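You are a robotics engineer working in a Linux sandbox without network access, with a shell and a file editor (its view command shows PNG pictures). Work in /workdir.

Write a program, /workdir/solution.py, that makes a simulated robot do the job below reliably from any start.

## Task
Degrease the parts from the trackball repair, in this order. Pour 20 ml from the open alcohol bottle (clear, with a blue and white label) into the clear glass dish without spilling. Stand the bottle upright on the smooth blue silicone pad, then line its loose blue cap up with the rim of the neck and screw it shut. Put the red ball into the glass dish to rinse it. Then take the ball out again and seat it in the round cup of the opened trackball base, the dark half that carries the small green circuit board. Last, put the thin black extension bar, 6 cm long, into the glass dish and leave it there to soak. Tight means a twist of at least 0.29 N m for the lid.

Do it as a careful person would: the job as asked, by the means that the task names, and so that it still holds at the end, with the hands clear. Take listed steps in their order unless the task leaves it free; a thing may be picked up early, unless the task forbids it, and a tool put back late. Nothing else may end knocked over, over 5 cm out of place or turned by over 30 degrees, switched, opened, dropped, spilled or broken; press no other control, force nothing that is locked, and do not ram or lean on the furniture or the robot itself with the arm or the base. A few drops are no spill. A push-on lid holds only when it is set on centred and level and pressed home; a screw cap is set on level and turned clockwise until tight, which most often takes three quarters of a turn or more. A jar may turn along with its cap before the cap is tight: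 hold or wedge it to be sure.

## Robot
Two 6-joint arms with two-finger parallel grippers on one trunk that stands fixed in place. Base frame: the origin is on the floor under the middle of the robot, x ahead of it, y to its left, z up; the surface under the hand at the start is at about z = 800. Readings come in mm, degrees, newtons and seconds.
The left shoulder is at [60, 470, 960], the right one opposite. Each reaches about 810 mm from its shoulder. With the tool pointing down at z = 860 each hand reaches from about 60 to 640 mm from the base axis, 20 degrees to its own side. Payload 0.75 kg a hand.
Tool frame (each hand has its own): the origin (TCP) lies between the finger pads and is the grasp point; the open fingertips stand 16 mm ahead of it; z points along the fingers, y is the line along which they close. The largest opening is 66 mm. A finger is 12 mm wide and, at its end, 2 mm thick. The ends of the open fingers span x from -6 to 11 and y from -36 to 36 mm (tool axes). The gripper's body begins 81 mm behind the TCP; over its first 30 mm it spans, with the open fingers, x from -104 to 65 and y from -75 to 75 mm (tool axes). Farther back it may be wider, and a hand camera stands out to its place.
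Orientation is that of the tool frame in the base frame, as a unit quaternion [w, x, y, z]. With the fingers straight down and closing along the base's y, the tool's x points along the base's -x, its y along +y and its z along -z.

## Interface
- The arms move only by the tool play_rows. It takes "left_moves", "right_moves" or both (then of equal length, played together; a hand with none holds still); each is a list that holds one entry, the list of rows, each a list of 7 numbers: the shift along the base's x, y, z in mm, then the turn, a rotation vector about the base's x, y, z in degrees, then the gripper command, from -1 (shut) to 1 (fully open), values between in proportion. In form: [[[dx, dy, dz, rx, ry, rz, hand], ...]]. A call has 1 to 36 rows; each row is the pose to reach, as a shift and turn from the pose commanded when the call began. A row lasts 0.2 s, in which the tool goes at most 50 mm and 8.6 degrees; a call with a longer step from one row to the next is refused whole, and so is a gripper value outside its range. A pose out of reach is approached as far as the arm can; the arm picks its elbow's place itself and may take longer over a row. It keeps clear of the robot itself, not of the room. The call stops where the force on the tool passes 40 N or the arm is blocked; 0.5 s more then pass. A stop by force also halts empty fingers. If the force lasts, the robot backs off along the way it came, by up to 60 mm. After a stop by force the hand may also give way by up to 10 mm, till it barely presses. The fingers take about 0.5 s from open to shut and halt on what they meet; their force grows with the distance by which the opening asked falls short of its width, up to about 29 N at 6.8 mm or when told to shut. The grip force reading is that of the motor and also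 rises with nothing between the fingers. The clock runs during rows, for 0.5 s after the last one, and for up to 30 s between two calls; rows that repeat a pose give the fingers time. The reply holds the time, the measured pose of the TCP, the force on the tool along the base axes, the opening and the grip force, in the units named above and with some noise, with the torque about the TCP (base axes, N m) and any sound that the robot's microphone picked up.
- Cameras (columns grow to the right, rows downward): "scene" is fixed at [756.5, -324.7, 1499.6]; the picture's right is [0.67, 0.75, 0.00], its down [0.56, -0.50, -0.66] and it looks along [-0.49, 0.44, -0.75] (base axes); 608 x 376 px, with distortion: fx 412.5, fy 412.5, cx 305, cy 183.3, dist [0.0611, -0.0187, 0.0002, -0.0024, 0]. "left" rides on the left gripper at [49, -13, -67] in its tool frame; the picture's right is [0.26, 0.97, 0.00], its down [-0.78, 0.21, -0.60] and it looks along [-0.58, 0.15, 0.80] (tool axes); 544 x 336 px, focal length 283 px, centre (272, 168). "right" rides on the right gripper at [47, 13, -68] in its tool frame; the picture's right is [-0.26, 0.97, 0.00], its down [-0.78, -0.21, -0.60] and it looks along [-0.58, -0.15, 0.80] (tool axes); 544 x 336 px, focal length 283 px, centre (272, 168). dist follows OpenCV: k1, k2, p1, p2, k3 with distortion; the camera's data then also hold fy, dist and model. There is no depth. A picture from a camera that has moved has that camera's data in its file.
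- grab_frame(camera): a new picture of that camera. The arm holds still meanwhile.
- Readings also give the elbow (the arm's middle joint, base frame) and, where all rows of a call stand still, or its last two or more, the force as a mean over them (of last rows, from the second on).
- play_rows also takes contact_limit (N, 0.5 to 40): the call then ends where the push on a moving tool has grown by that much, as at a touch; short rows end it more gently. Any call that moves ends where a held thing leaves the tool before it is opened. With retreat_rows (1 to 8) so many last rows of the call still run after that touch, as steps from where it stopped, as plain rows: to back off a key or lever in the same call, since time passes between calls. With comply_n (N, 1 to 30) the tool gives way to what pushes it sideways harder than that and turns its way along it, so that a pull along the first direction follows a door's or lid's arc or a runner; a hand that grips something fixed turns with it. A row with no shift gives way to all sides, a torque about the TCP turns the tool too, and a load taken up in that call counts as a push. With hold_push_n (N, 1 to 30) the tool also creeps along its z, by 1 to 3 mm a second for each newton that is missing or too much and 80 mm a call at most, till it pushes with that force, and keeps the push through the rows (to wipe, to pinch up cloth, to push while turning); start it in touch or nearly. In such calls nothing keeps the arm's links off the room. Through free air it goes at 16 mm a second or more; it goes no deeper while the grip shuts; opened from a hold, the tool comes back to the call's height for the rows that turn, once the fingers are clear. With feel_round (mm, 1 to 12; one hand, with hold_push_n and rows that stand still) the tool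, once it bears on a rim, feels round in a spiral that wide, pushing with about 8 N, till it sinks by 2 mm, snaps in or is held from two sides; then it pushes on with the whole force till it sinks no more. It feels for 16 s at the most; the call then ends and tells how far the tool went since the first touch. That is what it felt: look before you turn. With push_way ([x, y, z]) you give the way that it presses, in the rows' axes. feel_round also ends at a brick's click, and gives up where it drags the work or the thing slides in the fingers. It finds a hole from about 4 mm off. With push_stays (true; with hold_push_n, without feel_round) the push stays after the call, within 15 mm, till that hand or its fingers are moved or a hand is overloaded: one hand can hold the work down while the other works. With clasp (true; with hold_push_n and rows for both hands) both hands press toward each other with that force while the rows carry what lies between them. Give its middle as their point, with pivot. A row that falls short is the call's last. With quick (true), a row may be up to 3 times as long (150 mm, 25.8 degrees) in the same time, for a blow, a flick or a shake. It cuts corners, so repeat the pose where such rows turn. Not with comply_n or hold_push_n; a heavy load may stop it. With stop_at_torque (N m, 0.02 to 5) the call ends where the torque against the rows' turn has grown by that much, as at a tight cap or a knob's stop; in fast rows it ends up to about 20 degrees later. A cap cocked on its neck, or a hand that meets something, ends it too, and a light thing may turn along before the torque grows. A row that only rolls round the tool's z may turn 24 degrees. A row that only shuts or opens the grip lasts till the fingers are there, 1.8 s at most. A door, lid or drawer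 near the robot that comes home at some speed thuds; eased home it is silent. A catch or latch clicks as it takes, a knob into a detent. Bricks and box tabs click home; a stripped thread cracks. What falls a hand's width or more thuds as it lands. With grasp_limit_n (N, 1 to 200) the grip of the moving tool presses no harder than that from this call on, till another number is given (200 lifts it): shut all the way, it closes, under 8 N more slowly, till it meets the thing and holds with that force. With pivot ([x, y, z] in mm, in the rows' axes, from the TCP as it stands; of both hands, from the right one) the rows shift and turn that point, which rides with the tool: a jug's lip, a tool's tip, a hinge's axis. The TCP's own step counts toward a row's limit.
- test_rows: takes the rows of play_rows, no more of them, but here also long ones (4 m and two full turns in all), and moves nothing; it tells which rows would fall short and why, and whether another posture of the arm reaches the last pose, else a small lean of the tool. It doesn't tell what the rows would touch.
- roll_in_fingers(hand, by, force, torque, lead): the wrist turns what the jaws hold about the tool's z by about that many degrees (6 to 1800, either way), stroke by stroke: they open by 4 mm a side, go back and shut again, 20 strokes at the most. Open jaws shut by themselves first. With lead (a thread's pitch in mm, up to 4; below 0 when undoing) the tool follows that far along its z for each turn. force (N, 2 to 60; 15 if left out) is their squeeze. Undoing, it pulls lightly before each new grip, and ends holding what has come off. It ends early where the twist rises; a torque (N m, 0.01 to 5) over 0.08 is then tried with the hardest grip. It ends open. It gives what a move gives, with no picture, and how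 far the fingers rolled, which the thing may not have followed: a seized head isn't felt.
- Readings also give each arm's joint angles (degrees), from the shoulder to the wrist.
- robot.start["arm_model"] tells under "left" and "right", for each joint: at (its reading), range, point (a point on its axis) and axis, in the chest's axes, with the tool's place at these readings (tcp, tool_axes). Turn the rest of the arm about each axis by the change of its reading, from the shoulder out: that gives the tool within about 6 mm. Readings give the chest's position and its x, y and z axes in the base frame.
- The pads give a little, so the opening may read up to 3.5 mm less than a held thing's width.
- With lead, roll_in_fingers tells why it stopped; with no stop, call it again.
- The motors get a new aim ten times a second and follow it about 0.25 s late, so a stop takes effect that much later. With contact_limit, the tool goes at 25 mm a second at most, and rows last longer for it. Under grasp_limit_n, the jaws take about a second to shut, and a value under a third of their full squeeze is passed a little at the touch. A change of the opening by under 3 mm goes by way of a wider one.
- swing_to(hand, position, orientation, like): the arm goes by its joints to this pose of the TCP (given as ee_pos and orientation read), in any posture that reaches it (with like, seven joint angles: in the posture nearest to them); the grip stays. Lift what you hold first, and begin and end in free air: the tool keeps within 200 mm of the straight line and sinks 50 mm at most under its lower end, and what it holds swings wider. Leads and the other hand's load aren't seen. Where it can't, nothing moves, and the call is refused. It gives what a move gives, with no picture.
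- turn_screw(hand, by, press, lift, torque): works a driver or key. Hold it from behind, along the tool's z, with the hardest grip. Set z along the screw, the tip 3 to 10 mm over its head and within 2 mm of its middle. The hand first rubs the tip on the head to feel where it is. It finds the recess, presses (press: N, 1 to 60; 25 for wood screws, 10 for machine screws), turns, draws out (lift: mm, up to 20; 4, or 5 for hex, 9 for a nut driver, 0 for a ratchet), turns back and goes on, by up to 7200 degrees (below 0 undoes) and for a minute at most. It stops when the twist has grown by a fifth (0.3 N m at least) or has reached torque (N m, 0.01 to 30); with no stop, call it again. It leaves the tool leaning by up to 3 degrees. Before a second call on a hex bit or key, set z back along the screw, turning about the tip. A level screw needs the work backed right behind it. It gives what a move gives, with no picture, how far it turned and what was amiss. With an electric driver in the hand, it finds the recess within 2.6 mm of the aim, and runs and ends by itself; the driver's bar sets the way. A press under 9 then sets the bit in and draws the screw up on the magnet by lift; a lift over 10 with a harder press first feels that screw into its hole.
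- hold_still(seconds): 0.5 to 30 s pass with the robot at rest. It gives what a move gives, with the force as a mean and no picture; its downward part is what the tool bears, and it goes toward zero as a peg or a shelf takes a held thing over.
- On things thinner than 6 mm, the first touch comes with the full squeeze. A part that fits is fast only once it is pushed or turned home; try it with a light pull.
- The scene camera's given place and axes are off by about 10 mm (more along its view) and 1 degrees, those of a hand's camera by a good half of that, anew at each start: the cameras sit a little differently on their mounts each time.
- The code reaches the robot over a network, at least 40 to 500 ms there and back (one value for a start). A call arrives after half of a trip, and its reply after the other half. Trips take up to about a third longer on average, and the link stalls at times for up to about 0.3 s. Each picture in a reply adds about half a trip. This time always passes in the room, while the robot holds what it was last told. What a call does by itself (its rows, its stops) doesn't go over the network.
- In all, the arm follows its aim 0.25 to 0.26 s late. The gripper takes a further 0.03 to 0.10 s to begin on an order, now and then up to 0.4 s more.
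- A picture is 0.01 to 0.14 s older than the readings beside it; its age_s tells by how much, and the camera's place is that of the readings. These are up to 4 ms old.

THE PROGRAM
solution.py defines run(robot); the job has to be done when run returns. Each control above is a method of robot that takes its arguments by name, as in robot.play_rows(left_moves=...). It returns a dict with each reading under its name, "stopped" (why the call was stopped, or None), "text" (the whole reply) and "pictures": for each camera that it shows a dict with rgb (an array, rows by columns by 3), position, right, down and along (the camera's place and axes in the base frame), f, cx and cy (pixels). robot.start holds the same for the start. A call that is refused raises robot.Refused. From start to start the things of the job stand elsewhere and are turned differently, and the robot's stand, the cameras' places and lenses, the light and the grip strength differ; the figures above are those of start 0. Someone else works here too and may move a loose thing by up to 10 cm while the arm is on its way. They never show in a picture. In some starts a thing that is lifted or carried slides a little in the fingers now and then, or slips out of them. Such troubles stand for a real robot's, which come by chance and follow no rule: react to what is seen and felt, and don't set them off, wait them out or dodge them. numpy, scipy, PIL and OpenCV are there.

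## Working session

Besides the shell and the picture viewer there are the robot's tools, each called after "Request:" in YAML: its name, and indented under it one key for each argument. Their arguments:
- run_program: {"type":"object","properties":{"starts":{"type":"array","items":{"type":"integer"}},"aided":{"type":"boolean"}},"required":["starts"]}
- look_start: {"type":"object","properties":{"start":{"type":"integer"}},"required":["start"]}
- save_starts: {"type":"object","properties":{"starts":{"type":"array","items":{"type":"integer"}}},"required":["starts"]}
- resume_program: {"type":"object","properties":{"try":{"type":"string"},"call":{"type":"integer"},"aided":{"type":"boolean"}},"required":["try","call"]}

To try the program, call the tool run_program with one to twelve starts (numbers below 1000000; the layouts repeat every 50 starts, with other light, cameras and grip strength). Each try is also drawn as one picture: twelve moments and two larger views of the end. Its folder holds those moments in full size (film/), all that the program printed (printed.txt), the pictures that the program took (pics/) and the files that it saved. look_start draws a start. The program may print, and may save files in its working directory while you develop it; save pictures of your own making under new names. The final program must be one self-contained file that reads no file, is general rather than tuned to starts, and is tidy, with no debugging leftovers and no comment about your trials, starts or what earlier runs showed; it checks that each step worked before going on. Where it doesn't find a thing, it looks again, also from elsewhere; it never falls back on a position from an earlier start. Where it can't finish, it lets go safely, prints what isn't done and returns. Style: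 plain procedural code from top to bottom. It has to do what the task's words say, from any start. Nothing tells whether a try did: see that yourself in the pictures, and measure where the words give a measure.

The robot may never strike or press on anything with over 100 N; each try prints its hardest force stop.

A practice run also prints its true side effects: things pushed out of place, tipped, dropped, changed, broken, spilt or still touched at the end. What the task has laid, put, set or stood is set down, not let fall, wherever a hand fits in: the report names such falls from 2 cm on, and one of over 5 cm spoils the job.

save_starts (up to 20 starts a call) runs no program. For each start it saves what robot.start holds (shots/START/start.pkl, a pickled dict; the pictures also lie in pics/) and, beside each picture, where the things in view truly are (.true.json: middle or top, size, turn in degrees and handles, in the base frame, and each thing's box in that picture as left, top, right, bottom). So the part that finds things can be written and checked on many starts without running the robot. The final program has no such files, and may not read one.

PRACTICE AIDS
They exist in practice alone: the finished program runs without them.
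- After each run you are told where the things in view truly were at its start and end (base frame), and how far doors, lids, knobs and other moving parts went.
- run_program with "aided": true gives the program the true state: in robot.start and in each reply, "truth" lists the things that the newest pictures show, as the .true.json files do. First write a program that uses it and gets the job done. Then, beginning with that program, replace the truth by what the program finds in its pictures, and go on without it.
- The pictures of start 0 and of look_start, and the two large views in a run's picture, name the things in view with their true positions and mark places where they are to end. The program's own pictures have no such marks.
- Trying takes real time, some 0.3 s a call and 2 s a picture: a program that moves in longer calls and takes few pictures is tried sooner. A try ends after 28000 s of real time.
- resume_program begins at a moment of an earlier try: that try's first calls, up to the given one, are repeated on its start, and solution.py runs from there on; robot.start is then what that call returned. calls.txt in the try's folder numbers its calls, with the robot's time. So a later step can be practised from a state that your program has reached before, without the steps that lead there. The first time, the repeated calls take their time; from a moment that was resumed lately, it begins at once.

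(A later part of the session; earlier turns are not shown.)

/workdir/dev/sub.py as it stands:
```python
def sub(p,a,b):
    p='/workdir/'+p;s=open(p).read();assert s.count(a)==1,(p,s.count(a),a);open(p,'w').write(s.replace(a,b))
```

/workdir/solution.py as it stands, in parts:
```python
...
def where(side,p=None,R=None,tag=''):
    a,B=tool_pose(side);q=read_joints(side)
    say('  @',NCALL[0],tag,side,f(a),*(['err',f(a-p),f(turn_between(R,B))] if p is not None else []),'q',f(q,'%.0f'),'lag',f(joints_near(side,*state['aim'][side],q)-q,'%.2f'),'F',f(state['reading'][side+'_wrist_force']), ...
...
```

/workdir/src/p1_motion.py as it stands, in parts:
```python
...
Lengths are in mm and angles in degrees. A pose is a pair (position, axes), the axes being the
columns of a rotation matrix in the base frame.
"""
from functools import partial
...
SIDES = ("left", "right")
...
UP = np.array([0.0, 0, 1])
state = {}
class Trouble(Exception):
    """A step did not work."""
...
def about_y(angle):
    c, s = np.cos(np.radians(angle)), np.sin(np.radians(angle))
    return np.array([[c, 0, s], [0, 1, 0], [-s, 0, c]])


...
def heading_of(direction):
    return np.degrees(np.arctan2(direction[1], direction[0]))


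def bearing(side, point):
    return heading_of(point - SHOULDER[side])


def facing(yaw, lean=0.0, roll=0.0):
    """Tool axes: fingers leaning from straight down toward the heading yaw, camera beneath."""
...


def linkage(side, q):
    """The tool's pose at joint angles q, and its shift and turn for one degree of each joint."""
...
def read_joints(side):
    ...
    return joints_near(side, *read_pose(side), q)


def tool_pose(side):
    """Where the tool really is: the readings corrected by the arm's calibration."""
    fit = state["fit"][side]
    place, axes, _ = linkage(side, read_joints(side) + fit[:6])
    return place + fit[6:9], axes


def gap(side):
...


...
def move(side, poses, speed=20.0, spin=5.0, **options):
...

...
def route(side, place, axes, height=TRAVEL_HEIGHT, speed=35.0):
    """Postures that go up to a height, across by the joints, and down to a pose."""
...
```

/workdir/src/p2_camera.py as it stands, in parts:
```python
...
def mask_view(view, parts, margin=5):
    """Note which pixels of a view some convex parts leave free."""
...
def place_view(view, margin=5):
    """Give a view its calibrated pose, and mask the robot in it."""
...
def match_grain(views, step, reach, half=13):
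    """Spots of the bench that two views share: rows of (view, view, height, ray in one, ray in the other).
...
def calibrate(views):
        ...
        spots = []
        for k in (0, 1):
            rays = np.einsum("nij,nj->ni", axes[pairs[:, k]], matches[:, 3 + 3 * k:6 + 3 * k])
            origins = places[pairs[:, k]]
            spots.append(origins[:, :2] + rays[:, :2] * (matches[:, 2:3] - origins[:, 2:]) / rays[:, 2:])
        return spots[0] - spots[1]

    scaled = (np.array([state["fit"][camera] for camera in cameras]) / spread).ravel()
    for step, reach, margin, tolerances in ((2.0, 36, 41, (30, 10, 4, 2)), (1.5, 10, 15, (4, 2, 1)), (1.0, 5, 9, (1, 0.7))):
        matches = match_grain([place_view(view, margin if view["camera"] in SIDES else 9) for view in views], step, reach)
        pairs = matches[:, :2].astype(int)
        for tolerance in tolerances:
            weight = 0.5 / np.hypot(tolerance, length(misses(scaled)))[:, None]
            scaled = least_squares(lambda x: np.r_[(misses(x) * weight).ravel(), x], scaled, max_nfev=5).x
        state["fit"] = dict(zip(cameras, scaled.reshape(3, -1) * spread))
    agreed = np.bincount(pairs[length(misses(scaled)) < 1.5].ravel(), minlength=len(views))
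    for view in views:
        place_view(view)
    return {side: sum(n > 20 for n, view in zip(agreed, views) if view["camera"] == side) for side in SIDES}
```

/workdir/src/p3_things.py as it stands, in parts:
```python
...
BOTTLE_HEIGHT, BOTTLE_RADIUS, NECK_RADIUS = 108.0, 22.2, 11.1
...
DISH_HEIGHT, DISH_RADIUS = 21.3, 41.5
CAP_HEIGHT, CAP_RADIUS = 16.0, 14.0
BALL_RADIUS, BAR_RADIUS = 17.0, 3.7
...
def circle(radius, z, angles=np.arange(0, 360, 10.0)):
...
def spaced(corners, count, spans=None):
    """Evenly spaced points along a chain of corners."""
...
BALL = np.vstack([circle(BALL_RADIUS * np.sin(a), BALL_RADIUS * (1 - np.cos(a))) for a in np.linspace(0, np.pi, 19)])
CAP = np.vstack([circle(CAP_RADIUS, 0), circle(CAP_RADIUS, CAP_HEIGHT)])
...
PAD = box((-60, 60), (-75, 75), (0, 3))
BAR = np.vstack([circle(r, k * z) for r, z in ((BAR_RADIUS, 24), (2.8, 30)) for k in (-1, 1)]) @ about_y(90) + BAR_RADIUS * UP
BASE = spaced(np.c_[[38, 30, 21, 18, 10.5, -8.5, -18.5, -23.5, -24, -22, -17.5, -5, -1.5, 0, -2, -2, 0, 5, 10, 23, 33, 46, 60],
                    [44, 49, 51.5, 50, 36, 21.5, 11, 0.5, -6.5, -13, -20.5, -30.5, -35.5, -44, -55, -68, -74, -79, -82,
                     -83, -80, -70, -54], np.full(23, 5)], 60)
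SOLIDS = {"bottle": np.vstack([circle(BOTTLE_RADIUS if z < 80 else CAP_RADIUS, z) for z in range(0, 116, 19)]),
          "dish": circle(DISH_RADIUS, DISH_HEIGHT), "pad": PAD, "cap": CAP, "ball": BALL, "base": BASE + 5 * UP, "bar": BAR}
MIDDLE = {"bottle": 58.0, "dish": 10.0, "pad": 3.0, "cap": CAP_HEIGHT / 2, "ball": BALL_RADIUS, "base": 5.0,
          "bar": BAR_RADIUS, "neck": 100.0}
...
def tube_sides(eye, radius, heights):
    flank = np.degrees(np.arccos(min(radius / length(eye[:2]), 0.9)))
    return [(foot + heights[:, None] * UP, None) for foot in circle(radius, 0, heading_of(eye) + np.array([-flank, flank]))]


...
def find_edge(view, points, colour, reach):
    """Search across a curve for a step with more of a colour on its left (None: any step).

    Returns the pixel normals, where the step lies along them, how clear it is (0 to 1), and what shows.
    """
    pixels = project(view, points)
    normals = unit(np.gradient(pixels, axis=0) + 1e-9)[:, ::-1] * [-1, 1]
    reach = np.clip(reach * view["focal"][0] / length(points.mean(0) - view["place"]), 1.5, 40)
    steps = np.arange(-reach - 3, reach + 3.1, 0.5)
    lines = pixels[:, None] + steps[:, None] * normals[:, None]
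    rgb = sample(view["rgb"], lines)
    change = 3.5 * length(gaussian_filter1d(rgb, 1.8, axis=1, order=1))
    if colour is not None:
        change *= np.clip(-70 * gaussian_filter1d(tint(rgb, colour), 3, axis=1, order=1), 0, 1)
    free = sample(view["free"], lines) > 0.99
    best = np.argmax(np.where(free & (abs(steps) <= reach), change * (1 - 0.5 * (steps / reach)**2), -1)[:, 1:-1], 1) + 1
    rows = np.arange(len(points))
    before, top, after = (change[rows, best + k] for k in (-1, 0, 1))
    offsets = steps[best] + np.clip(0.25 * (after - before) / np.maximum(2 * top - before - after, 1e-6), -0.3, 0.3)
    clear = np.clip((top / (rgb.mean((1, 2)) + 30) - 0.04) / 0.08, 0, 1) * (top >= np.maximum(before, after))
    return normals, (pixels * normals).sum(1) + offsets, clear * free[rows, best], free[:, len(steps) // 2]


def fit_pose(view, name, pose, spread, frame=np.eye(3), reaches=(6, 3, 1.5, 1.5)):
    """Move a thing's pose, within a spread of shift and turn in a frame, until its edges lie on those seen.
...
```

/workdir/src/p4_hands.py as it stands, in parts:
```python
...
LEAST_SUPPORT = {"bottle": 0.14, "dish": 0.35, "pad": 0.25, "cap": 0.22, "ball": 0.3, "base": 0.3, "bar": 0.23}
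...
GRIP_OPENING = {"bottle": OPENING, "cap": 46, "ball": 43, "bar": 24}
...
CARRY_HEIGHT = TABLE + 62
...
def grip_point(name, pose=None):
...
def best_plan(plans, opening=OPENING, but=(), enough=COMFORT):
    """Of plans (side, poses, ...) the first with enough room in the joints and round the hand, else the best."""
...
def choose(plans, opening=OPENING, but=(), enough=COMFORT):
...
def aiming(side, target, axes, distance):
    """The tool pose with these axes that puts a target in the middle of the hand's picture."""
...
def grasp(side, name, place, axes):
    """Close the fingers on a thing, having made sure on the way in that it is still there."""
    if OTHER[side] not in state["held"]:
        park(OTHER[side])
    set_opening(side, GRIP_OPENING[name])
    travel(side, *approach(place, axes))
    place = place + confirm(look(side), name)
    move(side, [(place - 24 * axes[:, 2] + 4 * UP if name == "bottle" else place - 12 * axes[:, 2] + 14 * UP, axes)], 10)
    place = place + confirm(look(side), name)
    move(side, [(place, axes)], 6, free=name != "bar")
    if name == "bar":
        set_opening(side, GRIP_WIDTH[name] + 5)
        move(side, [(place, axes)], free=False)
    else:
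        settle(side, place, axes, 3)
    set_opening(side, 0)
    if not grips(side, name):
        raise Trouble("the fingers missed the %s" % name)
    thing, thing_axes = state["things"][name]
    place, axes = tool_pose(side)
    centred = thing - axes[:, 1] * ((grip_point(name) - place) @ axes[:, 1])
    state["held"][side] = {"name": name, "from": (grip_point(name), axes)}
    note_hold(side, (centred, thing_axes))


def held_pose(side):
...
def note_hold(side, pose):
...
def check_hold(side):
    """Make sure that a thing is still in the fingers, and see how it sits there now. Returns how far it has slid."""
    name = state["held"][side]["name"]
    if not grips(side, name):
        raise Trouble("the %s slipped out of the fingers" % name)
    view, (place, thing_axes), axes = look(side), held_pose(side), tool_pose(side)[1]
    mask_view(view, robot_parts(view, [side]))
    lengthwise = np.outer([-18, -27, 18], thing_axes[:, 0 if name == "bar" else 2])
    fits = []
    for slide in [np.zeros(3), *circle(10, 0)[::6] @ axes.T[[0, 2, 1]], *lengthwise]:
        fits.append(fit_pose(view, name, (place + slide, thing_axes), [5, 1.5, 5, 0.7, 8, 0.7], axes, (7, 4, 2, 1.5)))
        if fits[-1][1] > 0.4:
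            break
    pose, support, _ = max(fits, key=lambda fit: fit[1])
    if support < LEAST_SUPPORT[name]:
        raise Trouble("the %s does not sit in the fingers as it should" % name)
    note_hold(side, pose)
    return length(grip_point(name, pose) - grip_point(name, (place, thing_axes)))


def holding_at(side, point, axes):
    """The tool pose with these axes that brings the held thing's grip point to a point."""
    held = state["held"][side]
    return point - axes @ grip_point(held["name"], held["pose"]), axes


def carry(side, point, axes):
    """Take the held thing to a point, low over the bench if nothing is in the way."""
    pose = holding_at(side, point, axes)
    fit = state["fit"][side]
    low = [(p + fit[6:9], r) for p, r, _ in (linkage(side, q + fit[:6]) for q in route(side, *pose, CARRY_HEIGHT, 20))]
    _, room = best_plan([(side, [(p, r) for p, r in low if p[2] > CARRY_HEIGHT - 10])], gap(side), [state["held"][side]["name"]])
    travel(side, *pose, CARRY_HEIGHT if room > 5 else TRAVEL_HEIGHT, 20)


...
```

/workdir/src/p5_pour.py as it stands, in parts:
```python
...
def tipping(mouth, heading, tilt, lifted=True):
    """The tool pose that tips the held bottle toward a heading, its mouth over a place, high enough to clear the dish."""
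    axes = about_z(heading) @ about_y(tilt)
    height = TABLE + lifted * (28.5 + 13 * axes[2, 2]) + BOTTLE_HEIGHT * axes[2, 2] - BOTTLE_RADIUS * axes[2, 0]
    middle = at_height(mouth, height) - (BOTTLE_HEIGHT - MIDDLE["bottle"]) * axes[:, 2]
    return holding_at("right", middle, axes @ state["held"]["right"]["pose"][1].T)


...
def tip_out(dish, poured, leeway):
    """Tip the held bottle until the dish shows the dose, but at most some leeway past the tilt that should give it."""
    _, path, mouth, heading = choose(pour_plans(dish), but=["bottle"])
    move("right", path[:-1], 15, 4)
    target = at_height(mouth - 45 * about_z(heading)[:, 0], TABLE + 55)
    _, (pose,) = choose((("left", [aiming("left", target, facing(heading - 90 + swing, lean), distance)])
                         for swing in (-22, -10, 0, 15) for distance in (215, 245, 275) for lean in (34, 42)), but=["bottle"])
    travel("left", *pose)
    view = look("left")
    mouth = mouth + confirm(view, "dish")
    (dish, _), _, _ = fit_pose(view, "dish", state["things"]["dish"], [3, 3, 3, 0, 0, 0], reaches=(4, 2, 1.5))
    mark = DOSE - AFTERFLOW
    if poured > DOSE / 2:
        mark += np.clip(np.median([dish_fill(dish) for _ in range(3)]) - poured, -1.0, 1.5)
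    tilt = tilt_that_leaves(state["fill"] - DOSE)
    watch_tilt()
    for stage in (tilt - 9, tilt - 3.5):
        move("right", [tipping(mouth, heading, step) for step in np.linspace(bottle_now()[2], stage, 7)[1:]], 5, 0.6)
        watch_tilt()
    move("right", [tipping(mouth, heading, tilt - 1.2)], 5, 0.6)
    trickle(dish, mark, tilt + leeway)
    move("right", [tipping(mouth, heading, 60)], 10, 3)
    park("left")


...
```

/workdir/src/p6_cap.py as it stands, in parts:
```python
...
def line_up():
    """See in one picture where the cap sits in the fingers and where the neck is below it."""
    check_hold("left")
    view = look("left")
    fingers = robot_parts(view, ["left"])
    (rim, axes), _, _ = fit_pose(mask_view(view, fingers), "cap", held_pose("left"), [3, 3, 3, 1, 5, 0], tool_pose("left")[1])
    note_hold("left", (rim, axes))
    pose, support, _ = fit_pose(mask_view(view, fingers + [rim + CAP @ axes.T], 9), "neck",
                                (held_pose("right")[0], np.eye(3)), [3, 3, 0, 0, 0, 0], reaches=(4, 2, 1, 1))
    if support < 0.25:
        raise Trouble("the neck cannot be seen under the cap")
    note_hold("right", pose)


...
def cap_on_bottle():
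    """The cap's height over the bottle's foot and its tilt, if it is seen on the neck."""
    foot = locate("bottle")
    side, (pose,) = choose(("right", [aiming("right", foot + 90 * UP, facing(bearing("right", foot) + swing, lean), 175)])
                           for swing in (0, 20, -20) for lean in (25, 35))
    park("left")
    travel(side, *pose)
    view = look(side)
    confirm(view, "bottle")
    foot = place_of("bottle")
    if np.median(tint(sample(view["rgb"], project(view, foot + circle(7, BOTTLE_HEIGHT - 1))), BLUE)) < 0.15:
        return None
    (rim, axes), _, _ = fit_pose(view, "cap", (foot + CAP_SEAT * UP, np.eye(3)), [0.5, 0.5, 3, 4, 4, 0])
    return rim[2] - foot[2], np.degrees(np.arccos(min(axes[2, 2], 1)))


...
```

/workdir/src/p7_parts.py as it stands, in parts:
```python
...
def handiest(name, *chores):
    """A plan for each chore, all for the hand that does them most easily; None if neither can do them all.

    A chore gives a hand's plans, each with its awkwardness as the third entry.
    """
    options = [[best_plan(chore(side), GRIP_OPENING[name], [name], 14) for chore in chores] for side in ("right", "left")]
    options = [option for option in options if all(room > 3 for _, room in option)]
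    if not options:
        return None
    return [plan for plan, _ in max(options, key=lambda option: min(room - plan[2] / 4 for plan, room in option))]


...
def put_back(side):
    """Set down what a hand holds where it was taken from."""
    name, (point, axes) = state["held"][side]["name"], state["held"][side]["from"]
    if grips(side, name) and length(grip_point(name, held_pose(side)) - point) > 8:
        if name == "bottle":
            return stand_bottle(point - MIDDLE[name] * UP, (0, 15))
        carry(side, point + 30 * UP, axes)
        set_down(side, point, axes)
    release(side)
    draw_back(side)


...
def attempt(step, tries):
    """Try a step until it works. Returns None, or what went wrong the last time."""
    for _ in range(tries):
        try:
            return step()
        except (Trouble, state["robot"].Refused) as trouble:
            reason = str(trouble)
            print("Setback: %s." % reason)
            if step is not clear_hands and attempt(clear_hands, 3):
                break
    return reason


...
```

```bash
cd /workdir/dev && python3 - <<'E'
from sub import sub
p='src/p2_camera.py'
sub(p,'''    for step, reach, margin, tolerances in ((2.0, 36, 41, (30, 10, 4, 2)), (1.5, 10, 15, (4, 2, 1)), (1.0, 5, 9, (1, 0.7))):
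        matches = match_grain([place_view(view, margin if view["camera"] in SIDES else 9) for view in views], step, reach)
''','''    coarse_to_fine = [(2.0, 36, 41, (30, 10, 4, 2)), (1.5, 10, 15, (4, 2, 1)), (1.0, 5, 9, (1, 0.7))]
    for step, reach, margin, tolerances in coarse_to_fine:
        for view in views:
            place_view(view, margin if view["camera"] in SIDES else 9)
        matches = match_grain(views, step, reach)
''')
p='src/p3_things.py'
sub(p,'''BAR = np.vstack([circle(r, k * z) for r, z in ((BAR_RADIUS, 24), (2.8, 30)) for k in (-1, 1)]) @ about_y(90) + BAR_RADIUS * UP
BASE = spaced(np.c_[[38, 30, 21, 18, 10.5, -8.5, -18.5, -23.5, -24, -22, -17.5, -5, -1.5, 0, -2, -2, 0, 5, 10, 23, 33, 46, 60],
                    [44, 49, 51.5, 50, 36, 21.5, 11, 0.5, -6.5, -13, -20.5, -30.5, -35.5, -44, -55, -68, -74, -79, -82,
                     -83, -80, -70, -54], np.full(23, 5)], 60)
SOLIDS = {"bottle": np.vstack([circle(BOTTLE_RADIUS if z < 80 else CAP_RADIUS, z) for z in range(0, 116, 19)]),
          "dish": circle(DISH_RADIUS, DISH_HEIGHT), "pad": PAD, "cap": CAP, "ball": BALL, "base": BASE + 5 * UP, "bar": BAR}
''','''ROD = np.vstack([circle(2.8, -30), circle(BAR_RADIUS, -24), circle(BAR_RADIUS, 24), circle(2.8, 30)])
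BAR = ROD @ about_y(90) + BAR_RADIUS * UP
BASE_EDGE = [(38, 44), (30, 49), (21, 51.5), (18, 50), (10.5, 36), (-8.5, 21.5), (-18.5, 11), (-23.5, 0.5),
             (-24, -6.5), (-22, -13), (-17.5, -20.5), (-5, -30.5), (-1.5, -35.5), (0, -44), (-2, -55), (-2, -68),
             (0, -74), (5, -79), (10, -82), (23, -83), (33, -80), (46, -70), (60, -54)]
BASE = spaced(np.array([(x, y, 5) for x, y in BASE_EDGE]), 60)
SOLIDS = {"bottle": np.vstack([circle(BOTTLE_RADIUS if z < 80 else CAP_RADIUS, z) for z in range(0, 116, 19)]),
          "dish": circle(DISH_RADIUS, DISH_HEIGHT), "pad": PAD, "cap": CAP, "ball": BALL, "base": BASE + 5 * UP,
          "bar": BAR}
''')
sub(p,'''    return [(foot + heights[:, None] * UP, None) for foot in circle(radius, 0, heading_of(eye) + np.array([-flank, flank]))]
''','''    feet = circle(radius, 0, heading_of(eye) + np.array([-flank, flank]))
    return [(foot + heights[:, None] * UP, None) for foot in feet]
''')
sub(p,'''    best = np.argmax(np.where(free & (abs(steps) <= reach), change * (1 - 0.5 * (steps / reach)**2), -1)[:, 1:-1], 1) + 1
''','''    merit = np.where(free & (abs(steps) <= reach), change * (1 - 0.5 * (steps / reach)**2), -1)
    best = merit[:, 1:-1].argmax(1) + 1
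''')
p='src/p4_hands.py'
sub(p,'''    move(side, [(place - 24 * axes[:, 2] + 4 * UP if name == "bottle" else place - 12 * axes[:, 2] + 14 * UP, axes)], 10)
''','''    back, up = (24, 4) if name == "bottle" else (12, 14)
    move(side, [(place - back * axes[:, 2] + up * UP, axes)], 10)
''')
sub(p,'''    low = [(p + fit[6:9], r) for p, r, _ in (linkage(side, q + fit[:6]) for q in route(side, *pose, CARRY_HEIGHT, 20))]
    _, room = best_plan([(side, [(p, r) for p, r in low if p[2] > CARRY_HEIGHT - 10])], gap(side), [state["held"][side]["name"]])
''','''    low = [true_pose(side, q) for q in route(side, *pose, CARRY_HEIGHT, 20)]
    across = [(p, r) for p, r in low if p[2] > CARRY_HEIGHT - 10]
    _, room = best_plan([(side, across)], gap(side), [state["held"][side]["name"]])
''')
sub(p,'''    pose = holding_at(side, point, axes)
    fit = state["fit"][side]
''','''    pose = holding_at(side, point, axes)
''')
sub(p,'true_pose','corrected_pose')
sub(p,'''{"name": name, "from": (grip_point(name), axes)}''','''{"name": name, "from": (grip_point(name), axes), "going back": False}''')
sub(p,'''    if support < LEAST_SUPPORT[name]:
        raise Trouble("the %s does not sit in the fingers as it should" % name)
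    note_hold(side, pose)
''','''    if support >= LEAST_SUPPORT[name]:
        note_hold(side, pose)
    elif not state["held"][side]["going back"]:
        raise Trouble("the %s does not sit in the fingers as it should" % name)
''')
p='src/p1_motion.py'
sub(p,'''def tool_pose(side):
    """Where the tool really is: the readings corrected by the arm's calibration."""
    fit = state["fit"][side]
    place, axes, _ = linkage(side, read_joints(side) + fit[:6])
    return place + fit[6:9], axes
''','''def corrected_pose(side, q):
    """Where the tool really is when the joints read q, by the arm's calibration."""
    fit = state["fit"][side]
    place, axes, _ = linkage(side, q + fit[:6])
    return place + fit[6:9], axes


def tool_pose(side):
    return corrected_pose(side, read_joints(side))
''')
sub(p,'''columns of a rotation matrix in the base frame.
''','''columns of a rotation matrix in the base frame. A plan is a tuple (side, poses, ...). Each step of
the job looks for its things afresh, checks its own result and raises Trouble if it did not work.
''')
p='src/p5_pour.py'
sub(p,'''"""The tool pose that tips the held bottle toward a heading, its mouth over a place, high enough to clear the dish."""''','''"""The tool pose that tips the held bottle toward a heading, its mouth over a place, clear of the dish's rim."""''')
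sub(p,'''    _, (pose,) = choose((("left", [aiming("left", target, facing(heading - 90 + swing, lean), distance)])
                         for swing in (-22, -10, 0, 15) for distance in (215, 245, 275) for lean in (34, 42)), but=["bottle"])
''','''    poses = [aiming("left", target, facing(heading - 90 + swing, lean), distance)
             for swing in (-22, -10, 0, 15) for distance in (215, 245, 275) for lean in (34, 42)]
    _, (pose,) = choose((("left", [pose]) for pose in poses), but=["bottle"])
''')
p='src/p6_cap.py'
sub(p,'''    (rim, axes), _, _ = fit_pose(mask_view(view, fingers), "cap", held_pose("left"), [3, 3, 3, 1, 5, 0], tool_pose("left")[1])
''','''    (rim, axes), _, _ = fit_pose(mask_view(view, fingers), "cap", held_pose("left"), [3, 3, 3, 1, 5, 0],
                                 tool_pose("left")[1])
''')
sub(p,'''    side, (pose,) = choose(("right", [aiming("right", foot + 90 * UP, facing(bearing("right", foot) + swing, lean), 175)])
                           for swing in (0, 20, -20) for lean in (25, 35))
''','''    turns = [facing(bearing("right", foot) + swing, lean) for swing in (0, 20, -20) for lean in (25, 35)]
    side, (pose,) = choose(("right", [aiming("right", foot + 90 * UP, axes, 175)]) for axes in turns)
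''')
p='src/p7_parts.py'
sub(p,'''    options = [[best_plan(chore(side), GRIP_OPENING[name], [name], 14) for chore in chores] for side in ("right", "left")]
''','''    options = [[best_plan(chore(side), GRIP_OPENING[name], [name], 14) for chore in chores]
               for side in ("right", "left")]
''')
sub(p,'''    name, (point, axes) = state["held"][side]["name"], state["held"][side]["from"]
''','''    held = state["held"][side]
    name, (point, axes) = held["name"], held["from"]
    held["going back"] = True
''')
sub(p,'except (Trouble, state["robot"].Refused) as trouble','except (Trouble, ValueError, state["robot"].Refused) as trouble')
E
cd /workdir; awk 'length>120' src/p*.py; cat src/p[0-9]*.py > solution.py; python3 -m py_compile solution.py; grep -n "truth\|open(\|pickle\|start [0-9]" solution.py; wc solution.py
```

```text
 1636  9732 74051 solution.py
```

Request:
run_program:
  starts: [100,101,104,105,106,108,109,110]

```text
start 100: the program ran to its end; ended at 691 s after 377 calls; force stops 0; side effects: none; picture: runs/029_start100/film.png
truly, at the start (base frame, mm): alcohol bottle middle [317.0, 31.0, 854.0], turned 1.0 degrees; glass dish middle [400.0, -87.0, 811.0], turned -70.0 degrees; blue silicone pad top [420.0, 150.0, 803.0], turned -90.0 degrees; red trackball ball middle [500.0, -190.0, 824.0], turned -90.0 degrees; trackball's ball cup top [591.0, 45.0, 807.0], turned -90.0 degrees; black extension bar middle [558.0, -50.0, 807.0], turned -90.0 degrees; blue silicone pad middle [420.0, 150.0, 801.0], turned -90.0 degrees; lid middle [460.0, 20.0, 808.0], turned -90.0 degrees; small white dish middle [500.0, -190.0, 810.0], turned -90.0 degrees; battery test button middle [512.0, -250.0, 819.0], slid to -0.0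 (shut 0.0, open 2.0); battery tester contact middle [548.0, -250.0, 828.0], slid to -0.0 (shut 0.0, open 3.0); battery tester middle [550.0, -250.0, 816.0], turned -90.0 degrees; grey and purple screwdriver middle [645.0, -84.0, 814.0], turned 97.0 degrees; trackball base middle [614.0, 29.0, 814.0], turned -90.0 degrees; green grid mat middle [651.0, 99.0, 801.0], turned -90.0 degrees; cooling fan rotor middle [560.0, -390.0, 810.0], turned to -0.0 degrees (shut 0.0, open 360.0)
truly, at the end (base frame, mm): alcohol bottle middle [408.0, 126.0, 857.0], turned -23.0 degrees; glass dish middle [400.0, -87.0, 811.0], turned -70.0 degrees; blue silicone pad top [421.0, 150.0, 803.0], turned -90.0 degrees; red trackball ball middle [591.0, 45.0, 824.0], turned -54.0 degrees; trackball's ball cup top [591.0, 45.0, 807.0], turned -90.0 degrees; black extension bar middle [402.0, -84.0, 808.0], turned -71.0 degrees; lid middle [408.0, 126.0, 907.0], turned 29.0 degrees; battery test button middle [512.0, -250.0, 819.0], slid to -0.0 (shut 0.0, open 2.0); blue silicone pad middle [421.0, 150.0, 801.0], turned -90.0 degrees; cooling fan rotor middle [560.0, -390.0, 810.0], turned to -0.0 degrees (shut 0.0, open 360.0); battery tester contact middle [548.0, -250.0, 828.0], slid to -0.0 (shut 0.0, open 3.0); small cooling fan middle [560.0, -390.0, 809.0], turned -90.0 degrees; small white dish middle [500.0, -190.0, 810.0], turned -90.0 degrees; battery tester middle [550.0, -250.0, 816.0], turned -90.0 degrees; battery charger middle [570.0, -530.0, 819.0], turned -90.0 degrees
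truly, parts that move: battery test button slides from 0 (shut) to 2 (open) mm: -0 at the start, -0 to -0 on the way, -0 at the end; battery tester contact slides from 0 (shut) to 3 (open) mm: -0 at the start, -0 to -0 on the way, -0 at the end; cooling fan rotor turns from 0 (shut) to 360 (open) degrees: -0 at the start, -0 to -0 on the way, -0 at the end; crocodile clip jaw turns from 0 (shut) to 24 (open) degrees: -0 at the start, -0 to -0 on the way, -0 at the end; scroll wheel turns from 0 (shut) to 360 (open) degrees: 0 at the start, 0 to 0 on the way, 0 at the end; button board screw turns from 0 (shut) to 360 (open) degrees: 360 at the start, 360 to 360 on the way, 360 at the end; red tactile button slides from 0 (shut) to 0 (open) mm: -0 at the start, -0 to -0 on the way, -0 at the end; far board screw turns from 0 (shut) to 360 (open) degrees: 360 at the start, 360 to 360 on the way, 360 at the end
Poured 23.0 ml.
The job is done.

start 101: the program ran to its end; ended at 662 s after 346 calls; force stops 0; side effects: none; picture: runs/029_start101/film.png
truly, at the start (base frame, mm): alcohol bottle middle [378.0, -20.0, 854.0], turned -111.0 degrees; glass dish middle [396.0, -123.0, 811.0], turned -119.0 degrees; blue silicone pad top [420.0, 100.0, 803.0], turned -90.0 degrees; red trackball ball middle [500.0, -240.0, 824.0], turned -90.0 degrees; trackball's ball cup top [591.0, -5.0, 807.0], turned -90.0 degrees; black extension bar middle [558.0, -100.0, 807.0], turned -90.0 degrees; small white dish middle [500.0, -240.0, 810.0], turned -90.0 degrees; battery test button middle [512.0, -300.0, 819.0], slid to -0.0 (shut 0.0, open 2.0); lid middle [460.0, -30.0, 808.0], turned -90.0 degrees; battery tester contact middle [548.0,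 -300.0, 828.0], slid to -0.0 (shut 0.0, open 3.0); blue silicone pad middle [420.0, 100.0, 801.0], turned -90.0 degrees; battery tester middle [550.0, -300.0, 816.0], turned -90.0 degrees; grey and purple screwdriver middle [645.0, -134.0, 814.0], turned 97.0 degrees; trackball base middle [614.0, -21.0, 814.0], turned -90.0 degrees; steel screw dish middle [665.0, -335.0, 809.0], turned -90.0 degrees; 2.2 mm cross screwdriver bit middle [702.0, -127.0, 813.0], turned 97.0 degrees
truly, at the end (base frame, mm): alcohol bottle middle [414.0, 91.0, 857.0], turned -107.0 degrees; glass dish middle [396.0, -123.0, 811.0], turned -119.0 degrees; blue silicone pad top [420.0, 100.0, 803.0], turned -90.0 degrees; red trackball ball middle [587.0, 0.0, 824.0], turned -104.0 degrees; trackball's ball cup top [587.0, 0.0, 807.0], turned -92.0 degrees; black extension bar middle [397.0, -123.0, 808.0], turned -76.0 degrees; lid middle [414.0, 91.0, 907.0], turned -18.0 degrees; battery test button middle [512.0, -300.0, 819.0], slid to -0.0 (shut 0.0, open 2.0); small white dish middle [500.0, -240.0, 810.0], turned -90.0 degrees; battery tester contact middle [548.0, -300.0, 828.0], slid to -0.0 (shut 0.0, open 3.0); battery tester middle [550.0, -300.0, 816.0], turned -90.0 degrees; cooling fan rotor middle [560.0, -440.0, 810.0], turned to -0.0 degrees (shut 0.0, open 360.0); small cooling fan middle [560.0, -440.0, 809.0], turned -90.0 degrees; blue silicone pad middle [420.0, 100.0, 801.0], turned -90.0 degrees
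truly, parts that move: battery test button slides from 0 (shut) to 2 (open) mm: -0 at the start, -0 to -0 on the way, -0 at the end; battery tester contact slides from 0 (shut) to 3 (open) mm: -0 at the start, -0 to -0 on the way, -0 at the end; crocodile clip jaw turns from 0 (shut) to 24 (open) degrees: -0 at the start, -0 to -0 on the way, -0 at the end; scroll wheel turns from 0 (shut) to 360 (open) degrees: 0 at the start, 0 to 0 on the way, 0 at the end; cooling fan rotor turns from 0 (shut) to 360 (open) degrees: -0 at the start, -0 to -0 on the way, -0 at the end; button board screw turns from 0 (shut) to 360 (open) degrees: 360 at the start, 360 to 360 on the way, 360 at the end; near board screw turns from 0 (shut) to 360 (open) degrees: 360 at the start, 360 to 360 on the way, 360 at the end; red tactile button slides from 0 (shut) to 0 (open) mm: -0 at the start, -0 to -0 on the way, -0 at the end
Poured 21.1 ml.
The job is done.

start 104: the program ran to its end; ended at 670 s after 309 calls; force stops 4, the hardest at 40 N; side effects: ball is still touched; ball does not stay where it was left; picture: runs/029_start104/film.png
truly, at the start (base frame, mm): alcohol bottle middle [296.0, -36.0, 854.0], turned 4.0 degrees; glass dish middle [376.0, -146.0, 811.0], turned 64.0 degrees; blue silicone pad top [420.0, 150.0, 803.0], turned -90.0 degrees; red trackball ball middle [500.0, -190.0, 824.0], turned -90.0 degrees; trackball's ball cup top [591.0, 45.0, 807.0], turned -90.0 degrees; black extension bar middle [558.0, -50.0, 807.0], turned -90.0 degrees; blue silicone pad middle [420.0, 150.0, 801.0], turned -90.0 degrees; small white dish middle [500.0, -190.0, 810.0], turned -90.0 degrees; battery test button middle [512.0, -250.0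, 819.0], slid to -0.0 (shut 0.0, open 2.0); lid middle [460.0, 20.0, 808.0], turned -90.0 degrees; battery tester middle [550.0, -250.0, 816.0], turned -90.0 degrees; cooling fan rotor middle [560.0, -390.0, 810.0], turned to -0.0 degrees (shut 0.0, open 360.0); small cooling fan middle [560.0, -390.0, 809.0], turned -90.0 degrees; grey and purple screwdriver middle [645.0, -84.0, 814.0], turned 97.0 degrees; trackball base middle [614.0, 29.0, 814.0], turned -90.0 degrees; steel screw dish middle [665.0, -285.0, 809.0], turned -90.0 degrees
truly, at the end (base frame, mm): alcohol bottle middle [402.0, 127.0, 857.0], turned 2.0 degrees; glass dish middle [376.0, -146.0, 811.0], turned 64.0 degrees; blue silicone pad top [420.0, 150.0, 803.0], turned -90.0 degrees; red trackball ball middle [375.0, -146.0, 884.0], turned -77.0 degrees; trackball's ball cup top [591.0, 45.0, 807.0], turned -90.0 degrees; black extension bar middle [558.0, -50.0, 807.0], turned -90.0 degrees; small white dish middle [500.0, -190.0, 810.0], turned -90.0 degrees; battery test button middle [512.0, -250.0, 819.0], slid to -0.0 (shut 0.0, open 2.0); battery tester middle [550.0, -250.0, 816.0], turned -90.0 degrees; lid middle [402.0, 127.0, 907.0], turned 25.0 degrees; grey and purple screwdriver middle [645.0, -84.0, 814.0], turned 97.0 degrees; trackball base middle [614.0, 29.0, 814.0], turned -90.0 degrees; blue silicone pad middle [420.0, 150.0, 801.0], turned -90.0 degrees; cooling fan rotor middle [560.0, -390.0, 810.0], turned to -0.0 degrees (shut 0.0, open 360.0); small cooling fan middle [560.0, -390.0, 809.0], turned -90.0 degrees; steel screw dish middle [665.0, -285.0, 809.0], turned -90.0 degrees
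truly, parts that move: battery test button slides from 0 (shut) to 2 (open) mm: -0 at the start, -0 to -0 on the way, -0 at the end; cooling fan rotor turns from 0 (shut) to 360 (open) degrees: -0 at the start, -0 to -0 on the way, -0 at the end; crocodile clip jaw turns from 0 (shut) to 24 (open) degrees: -0 at the start, -0 to -0 on the way, -0 at the end; charge button slides from 0 (shut) to 2 (open) mm: -0 at the start, -0 to -0 on the way, -0 at the end; scroll wheel turns from 0 (shut) to 360 (open) degrees: 0 at the start, 0 to 0 on the way, 0 at the end; battery tester contact slides from 0 (shut) to 3 (open) mm: -0 at the start, -0 to -0 on the way, -0 at the end
Poured 19.4 ml.
Setback: the left arm was stopped on its way.
Setback: the left arm was stopped.
Setback: the left arm was stopped on its way.
Setback: the left arm was stopped on its way.
Not done, because the left arm was stopped on its way: seat the ball in the trackball's cup; leave the bar in the dish; take the hands clear.

start 105: the program ran to its end; ended at 650 s after 339 calls; force stops 0; side effects: none; picture: runs/029_start105/film.png
truly, at the start (base frame, mm): alcohol bottle middle [309.0, -29.0, 854.0], turned 148.0 degrees; glass dish middle [319.0, -145.0, 811.0], turned 44.0 degrees; blue silicone pad top [420.0, 150.0, 803.0], turned -90.0 degrees; red trackball ball middle [500.0, -190.0, 824.0], turned -90.0 degrees; trackball's ball cup top [591.0, 45.0, 807.0], turned -90.0 degrees; black extension bar middle [558.0, -50.0, 807.0], turned -90.0 degrees; small white dish middle [500.0, -190.0, 810.0], turned -90.0 degrees; battery test button middle [512.0, -250.0, 819.0], slid to -0.0 (shut 0.0, open 2.0); lid middle [460.0, 20.0, 808.0], turned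 -90.0 degrees; blue silicone pad middle [420.0, 150.0, 801.0], turned -90.0 degrees; battery tester middle [550.0, -250.0, 816.0], turned -90.0 degrees; grey and purple screwdriver middle [645.0, -84.0, 814.0], turned 97.0 degrees; trackball base middle [614.0, 29.0, 814.0], turned -90.0 degrees; cooling fan rotor middle [560.0, -390.0, 810.0], turned to -0.0 degrees (shut 0.0, open 360.0); small cooling fan middle [560.0, -390.0, 809.0], turned -90.0 degrees; steel screw dish middle [665.0, -285.0, 809.0], turned -90.0 degrees
truly, at the end (base frame, mm): alcohol bottle middle [405.0, 125.0, 857.0], turned 141.0 degrees; glass dish middle [320.0, -144.0, 811.0], turned 44.0 degrees; blue silicone pad top [420.0, 150.0, 803.0], turned -90.0 degrees; red trackball ball middle [592.0, 47.0, 824.0], turned -46.0 degrees; trackball's ball cup top [592.0, 47.0, 807.0], turned -91.0 degrees; black extension bar middle [320.0, -144.0, 808.0], turned -69.0 degrees; lid middle [405.0, 125.0, 907.0], turned 26.0 degrees; battery test button middle [512.0, -250.0, 819.0], slid to -0.0 (shut 0.0, open 2.0); blue silicone pad middle [420.0, 150.0, 801.0], turned -90.0 degrees; cooling fan rotor middle [560.0, -390.0, 810.0], turned to -0.0 degrees (shut 0.0, open 360.0); small cooling fan middle [560.0, -390.0, 809.0], turned -90.0 degrees; small white dish middle [500.0, -190.0, 810.0], turned -90.0 degrees; charge button middle [540.0, -550.0, 825.0], slid to -0.0 (shut 0.0, open 2.0); battery tester middle [550.0, -250.0, 816.0], turned -90.0 degrees; battery charger middle [570.0, -530.0, 819.0], turned -90.0 degrees
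truly, parts that move: battery test button slides from 0 (shut) to 2 (open) mm: -0 at the start, -0 to -0 on the way, -0 at the end; cooling fan rotor turns from 0 (shut) to 360 (open) degrees: -0 at the start, -0 to -0 on the way, -0 at the end; charge button slides from 0 (shut) to 2 (open) mm: -0 at the start, -0 to -0 on the way, -0 at the end; scroll wheel turns from 0 (shut) to 360 (open) degrees: 0 at the start, 0 to 0 on the way, 0 at the end; crocodile clip jaw turns from 0 (shut) to 24 (open) degrees: -0 at the start, -0 to -0 on the way, -0 at the end; battery tester contact slides from 0 (shut) to 3 (open) mm: -0 at the start, -0 to -0 on the way, -0 at the end; button board screw turns from 0 (shut) to 360 (open) degrees: 360 at the start, 360 to 360 on the way, 360 at the end; red tactile button slides from 0 (shut) to 0 (open) mm: -0 at the start, -0 to -0 on the way, -0 at the end
Poured 20.0 ml.
The job is done.

start 106: the program ran to its end; ended at 653 s after 352 calls; force stops 0; side effects: none; picture: runs/029_start106/film.png
truly, at the start (base frame, mm): alcohol bottle middle [357.0, -22.0, 854.0], turned -71.0 degrees; glass dish middle [374.0, -172.0, 811.0], turned -58.0 degrees; blue silicone pad top [420.0, 150.0, 803.0], turned -90.0 degrees; red trackball ball middle [500.0, -190.0, 824.0], turned -90.0 degrees; trackball's ball cup top [591.0, 45.0, 807.0], turned -90.0 degrees; black extension bar middle [558.0, -50.0, 807.0], turned -90.0 degrees; blue silicone pad middle [420.0, 150.0, 801.0], turned -90.0 degrees; small white dish middle [500.0, -190.0, 810.0], turned -90.0 degrees; battery test button middle [512.0, -250.0, 819.0], slid to -0.0 (shut 0.0, open 2.0); battery tester contact middle [548.0, -250.0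, 828.0], slid to -0.0 (shut 0.0, open 3.0); lid middle [460.0, 20.0, 808.0], turned -90.0 degrees; battery tester middle [550.0, -250.0, 816.0], turned -90.0 degrees; cooling fan rotor middle [560.0, -390.0, 810.0], turned to -0.0 degrees (shut 0.0, open 360.0); small cooling fan middle [560.0, -390.0, 809.0], turned -90.0 degrees; grey and purple screwdriver middle [645.0, -84.0, 814.0], turned 97.0 degrees; trackball base middle [614.0, 29.0, 814.0], turned -90.0 degrees
truly, at the end (base frame, mm): alcohol bottle middle [402.0, 128.0, 857.0], turned -71.0 degrees; glass dish middle [374.0, -172.0, 811.0], turned -58.0 degrees; blue silicone pad top [421.0, 150.0, 803.0], turned -90.0 degrees; red trackball ball middle [592.0, 48.0, 824.0], turned -51.0 degrees; trackball's ball cup top [592.0, 48.0, 807.0], turned -92.0 degrees; black extension bar middle [371.0, -171.0, 808.0], turned -78.0 degrees; lid middle [402.0, 128.0, 907.0], turned 23.0 degrees; battery test button middle [512.0, -250.0, 819.0], slid to -0.0 (shut 0.0, open 2.0); blue silicone pad middle [421.0, 150.0, 801.0], turned -90.0 degrees; battery tester contact middle [548.0, -250.0, 828.0], slid to -0.0 (shut 0.0, open 3.0); cooling fan rotor middle [560.0, -390.0, 810.0], turned to -0.0 degrees (shut 0.0, open 360.0); small white dish middle [500.0, -190.0, 810.0], turned -90.0 degrees; small cooling fan middle [560.0, -390.0, 809.0], turned -90.0 degrees; battery tester middle [550.0, -250.0, 816.0], turned -90.0 degrees; battery charger middle [570.0, -530.0, 819.0], turned -90.0 degrees
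truly, parts that move: battery test button slides from 0 (shut) to 2 (open) mm: -0 at the start, -0 to -0 on the way, -0 at the end; battery tester contact slides from 0 (shut) to 3 (open) mm: -0 at the start, -0 to -0 on the way, -0 at the end; cooling fan rotor turns from 0 (shut) to 360 (open) degrees: -0 at the start, -0 to -0 on the way, -0 at the end; charge button slides from 0 (shut) to 2 (open) mm: -0 at the start, -0 to -0 on the way, -0 at the end; crocodile clip jaw turns from 0 (shut) to 24 (open) degrees: -0 at the start, -0 to -0 on the way, -0 at the end; scroll wheel turns from 0 (shut) to 360 (open) degrees: 0 at the start, 0 to 0 on the way, 0 at the end; button board screw turns from 0 (shut) to 360 (open) degrees: 360 at the start, 360 to 360 on the way, 360 at the end; left silver button slides from 0 (shut) to 0 (open) mm: -0 at the start, -0 to -0 on the way, -0 at the end
Poured 19.1 ml.
The job is done.

start 108: the program ran to its end; ended at 701 s after 374 calls; force stops 1, the hardest at 40 N; side effects: none; picture: runs/029_start108/film.png
truly, at the start (base frame, mm): alcohol bottle middle [327.0, -63.0, 854.0], turned 75.0 degrees; glass dish middle [429.0, -80.0, 811.0], turned 124.0 degrees; blue silicone pad top [420.0, 150.0, 803.0], turned -90.0 degrees; red trackball ball middle [500.0, -190.0, 824.0], turned -90.0 degrees; trackball's ball cup top [591.0, 45.0, 807.0], turned -90.0 degrees; black extension bar middle [558.0, -50.0, 807.0], turned -90.0 degrees; blue silicone pad middle [420.0, 150.0, 801.0], turned -90.0 degrees; lid middle [460.0, 20.0, 808.0], turned -90.0 degrees; small white dish middle [500.0, -190.0, 810.0], turned -90.0 degrees; battery test button middle [512.0, -250.0, 819.0],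 slid to -0.0 (shut 0.0, open 2.0); battery tester middle [550.0, -250.0, 816.0], turned -90.0 degrees; trackball base middle [614.0, 29.0, 814.0], turned -90.0 degrees; green grid mat middle [651.0, 99.0, 801.0], turned -90.0 degrees; grey and purple screwdriver middle [645.0, -84.0, 814.0], turned 97.0 degrees; cooling fan rotor middle [560.0, -390.0, 810.0], turned to -0.0 degrees (shut 0.0, open 360.0); small cooling fan middle [560.0, -390.0, 809.0], turned -90.0 degrees
truly, at the end (base frame, mm): alcohol bottle middle [402.0, 119.0, 857.0], turned 83.0 degrees; glass dish middle [429.0, -80.0, 811.0], turned 124.0 degrees; blue silicone pad top [421.0, 150.0, 803.0], turned -90.0 degrees; red trackball ball middle [592.0, 47.0, 824.0], turned -50.0 degrees; trackball's ball cup top [592.0, 47.0, 807.0], turned -90.0 degrees; black extension bar middle [430.0, -81.0, 808.0], turned -72.0 degrees; lid middle [402.0, 119.0, 907.0], turned 28.0 degrees; battery test button middle [512.0, -250.0, 819.0], slid to -0.0 (shut 0.0, open 2.0); blue silicone pad middle [421.0, 150.0, 801.0], turned -90.0 degrees; cooling fan rotor middle [560.0, -390.0, 810.0], turned to -0.0 degrees (shut 0.0, open 360.0); small cooling fan middle [560.0, -390.0, 809.0], turned -90.0 degrees; small white dish middle [500.0, -190.0, 810.0], turned -90.0 degrees; battery tester middle [550.0, -250.0, 816.0], turned -90.0 degrees; battery charger middle [570.0, -530.0, 819.0], turned -90.0 degrees
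truly, parts that move: battery test button slides from 0 (shut) to 2 (open) mm: -0 at the start, -0 to -0 on the way, -0 at the end; cooling fan rotor turns from 0 (shut) to 360 (open) degrees: -0 at the start, -0 to -0 on the way, -0 at the end; crocodile clip jaw turns from 0 (shut) to 24 (open) degrees: -0 at the start, -0 to -0 on the way, -0 at the end; scroll wheel turns from 0 (shut) to 360 (open) degrees: 0 at the start, 0 to 0 on the way, 0 at the end; battery tester contact slides from 0 (shut) to 3 (open) mm: -0 at the start, -0 to -0 on the way, -0 at the end; button board screw turns from 0 (shut) to 360 (open) degrees: 360 at the start, 360 to 360 on the way, 360 at the end; red tactile button slides from 0 (shut) to 0 (open) mm: -0 at the start, -0 to -0 on the way, -0 at the end; near board screw turns from 0 (shut) to 360 (open) degrees: 360 at the start, 360 to 360 on the way, 360 at the end
Poured 20.2 ml.
Setback: the left arm was stopped on its way.
The job is done.

start 109: the program ran to its end; ended at 658 s after 355 calls; force stops 0; side effects: none; picture: runs/029_start109/film.png
truly, at the start (base frame, mm): alcohol bottle middle [264.0, 23.0, 854.0], turned 80.0 degrees; glass dish middle [362.0, -157.0, 811.0], turned -152.0 degrees; blue silicone pad top [420.0, 150.0, 803.0], turned -90.0 degrees; red trackball ball middle [500.0, -190.0, 824.0], turned -90.0 degrees; trackball's ball cup top [591.0, 45.0, 807.0], turned -90.0 degrees; black extension bar middle [558.0, -50.0, 807.0], turned -90.0 degrees; small white dish middle [500.0, -190.0, 810.0], turned -90.0 degrees; battery test button middle [512.0, -250.0, 819.0], slid to -0.0 (shut 0.0, open 2.0); lid middle [460.0, 20.0, 808.0], turned -90.0 degrees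; blue silicone pad middle [420.0, 150.0, 801.0], turned -90.0 degrees; battery tester middle [550.0, -250.0, 816.0], turned -90.0 degrees; grey and purple screwdriver middle [645.0, -84.0, 814.0], turned 97.0 degrees; trackball base middle [614.0, 29.0, 814.0], turned -90.0 degrees; steel screw dish middle [665.0, -285.0, 809.0], turned -90.0 degrees; 2.2 mm cross screwdriver bit middle [702.0, -77.0, 813.0], turned 97.0 degrees; cooling fan lead middle [694.0, -331.0, 860.0]
truly, at the end (base frame, mm): alcohol bottle middle [403.0, 126.0, 857.0], turned 71.0 degrees; glass dish middle [362.0, -157.0, 811.0], turned -152.0 degrees; blue silicone pad top [420.0, 150.0, 803.0], turned -90.0 degrees; red trackball ball middle [592.0, 49.0, 824.0], turned -45.0 degrees; trackball's ball cup top [592.0, 49.0, 807.0], turned -91.0 degrees; black extension bar middle [365.0, -158.0, 808.0], turned -74.0 degrees; lid middle [403.0, 126.0, 907.0], turned 25.0 degrees; battery test button middle [512.0, -250.0, 819.0], slid to -0.0 (shut 0.0, open 2.0); blue silicone pad middle [420.0, 150.0, 801.0], turned -90.0 degrees; cooling fan rotor middle [560.0, -390.0, 810.0], turned to -0.0 degrees (shut 0.0, open 360.0); small cooling fan middle [560.0, -390.0, 809.0], turned -90.0 degrees; small white dish middle [500.0, -190.0, 810.0], turned -90.0 degrees; battery tester middle [550.0, -250.0, 816.0], turned -90.0 degrees; battery charger middle [570.0, -530.0, 819.0], turned -90.0 degrees
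truly, parts that move: battery test button slides from 0 (shut) to 2 (open) mm: -0 at the start, -0 to -0 on the way, -0 at the end; charge button slides from 0 (shut) to 2 (open) mm: -0 at the start, -0 to -0 on the way, -0 at the end; crocodile clip jaw turns from 0 (shut) to 24 (open) degrees: -0 at the start, -0 to -0 on the way, -0 at the end; scroll wheel turns from 0 (shut) to 360 (open) degrees: 0 at the start, 0 to 0 on the way, 0 at the end; cooling fan rotor turns from 0 (shut) to 360 (open) degrees: -0 at the start, -0 to -0 on the way, -0 at the end; battery tester contact slides from 0 (shut) to 3 (open) mm: -0 at the start, -0 to -0 on the way, -0 at the end; button board screw turns from 0 (shut) to 360 (open) degrees: 360 at the start, 360 to 360 on the way, 360 at the end; red tactile button slides from 0 (shut) to 0 (open) mm: -0 at the start, -0 to -0 on the way, -0 at the end
Poured 20.5 ml.
The job is done.

start 110: the program ran to its end; ended at 723 s after 351 calls; force stops 0; side effects: none; picture: runs/029_start110/film.png
truly, at the start (base frame, mm): alcohol bottle middle [278.0, -1.0, 854.0], turned 128.0 degrees; glass dish middle [312.0, -120.0, 811.0], turned 144.0 degrees; blue silicone pad top [420.0, 150.0, 803.0], turned -90.0 degrees; red trackball ball middle [500.0, -190.0, 824.0], turned -90.0 degrees; trackball's ball cup top [591.0, 45.0, 807.0], turned -90.0 degrees; black extension bar middle [558.0, -50.0, 807.0], turned -90.0 degrees; blue silicone pad middle [420.0, 150.0, 801.0], turned -90.0 degrees; small white dish middle [500.0, -190.0, 810.0], turned -90.0 degrees; lid middle [460.0, 20.0, 808.0], turned -90.0 degrees; battery test button middle [512.0, -250.0, 819.0], slid to -0.0 (shut 0.0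, open 2.0); battery tester contact middle [548.0, -250.0, 828.0], slid to -0.0 (shut 0.0, open 3.0); battery tester middle [550.0, -250.0, 816.0], turned -90.0 degrees; grey and purple screwdriver middle [645.0, -84.0, 814.0], turned 97.0 degrees; trackball base middle [614.0, 29.0, 814.0], turned -90.0 degrees; cooling fan rotor middle [560.0, -390.0, 810.0], turned to -0.0 degrees (shut 0.0, open 360.0); small cooling fan middle [560.0, -390.0, 809.0], turned -90.0 degrees
truly, at the end (base frame, mm): alcohol bottle middle [408.0, 125.0, 857.0], turned 126.0 degrees; glass dish middle [311.0, -118.0, 811.0], turned 143.0 degrees; red trackball ball middle [593.0, 49.0, 824.0], turned -60.0 degrees; trackball's ball cup top [593.0, 49.0, 807.0], turned -92.0 degrees; black extension bar middle [315.0, -119.0, 808.0], turned -66.0 degrees; lid middle [408.0, 125.0, 907.0], turned 18.0 degrees; battery test button middle [512.0, -250.0, 819.0], slid to -0.0 (shut 0.0, open 2.0); blue silicone pad middle [420.0, 150.0, 801.0], turned -90.0 degrees; cooling fan rotor middle [560.0, -390.0, 810.0], turned to -0.0 degrees (shut 0.0, open 360.0); battery tester contact middle [548.0, -250.0, 828.0], slid to -0.0 (shut 0.0, open 3.0); small cooling fan middle [560.0, -390.0, 809.0], turned -90.0 degrees; small white dish middle [500.0, -190.0, 810.0], turned -90.0 degrees; battery tester middle [550.0, -250.0, 816.0], turned -90.0 degrees; battery charger middle [570.0, -530.0, 819.0], turned -90.0 degrees
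truly, parts that move: battery test button slides from 0 (shut) to 2 (open) mm: -0 at the start, -0 to -0 on the way, -0 at the end; battery tester contact slides from 0 (shut) to 3 (open) mm: -0 at the start, -0 to -0 on the way, -0 at the end; cooling fan rotor turns from 0 (shut) to 360 (open) degrees: -0 at the start, -0 to -0 on the way, -0 at the end; scroll wheel turns from 0 (shut) to 360 (open) degrees: 0 at the start, 0 to 0 on the way, 0 at the end; crocodile clip jaw turns from 0 (shut) to 24 (open) degrees: -0 at the start, -0 to -0 on the way, -0 at the end; power supply switch turns from -12 (shut) to 12 (open) degrees: -12 at the start, -12 to -12 on the way, -12 at the end; button board screw turns from 0 (shut) to 360 (open) degrees: 360 at the start, 360 to 360 on the way, 360 at the end; red tactile button slides from 0 (shut) to 0 (open) mm: -0 at the start, -0 to -0 on the way, -0 at the end
Poured 19.7 ml.
The job is done.
```

```bash
cd /workdir/runs && ls 029_start104 029_start104/film; ls 029_start104/pics | tail -6; tail -14 029_start104/calls.txt | cut -c1-300; grep -n -i "stop" 029_start108/calls.txt | cut -c1-300
```

```text
029_start104:
calls.txt
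film
film.png
pics
printed.txt
solution.py

029_start104/film:
00_0s.png
01_26s.png
02_62s.png
03_88s.png
04_120s.png
05_179s.png
06_227s.png
07_283s.png
08_364s.png
09_455s.png
10_564s.png
11_670s.png
331_left.json
331_left.png
333_left.json
333_left.png
343_left.json
343_left.png
296 641.9 s play_rows
297 643.2 s play_rows
298 649.1 s play_rows
299 650.2 s swing_to
300 651.5 s play_rows
301 659.4 s play_rows
302 659.8 s grab_frame
303 661.7 s play_rows
304 663.0 s play_rows
305 664.7 s play_rows
306 665.9 s play_rows
307 667.3 s play_rows
308 668.6 s play_rows
309 670.1 s play_rows
```

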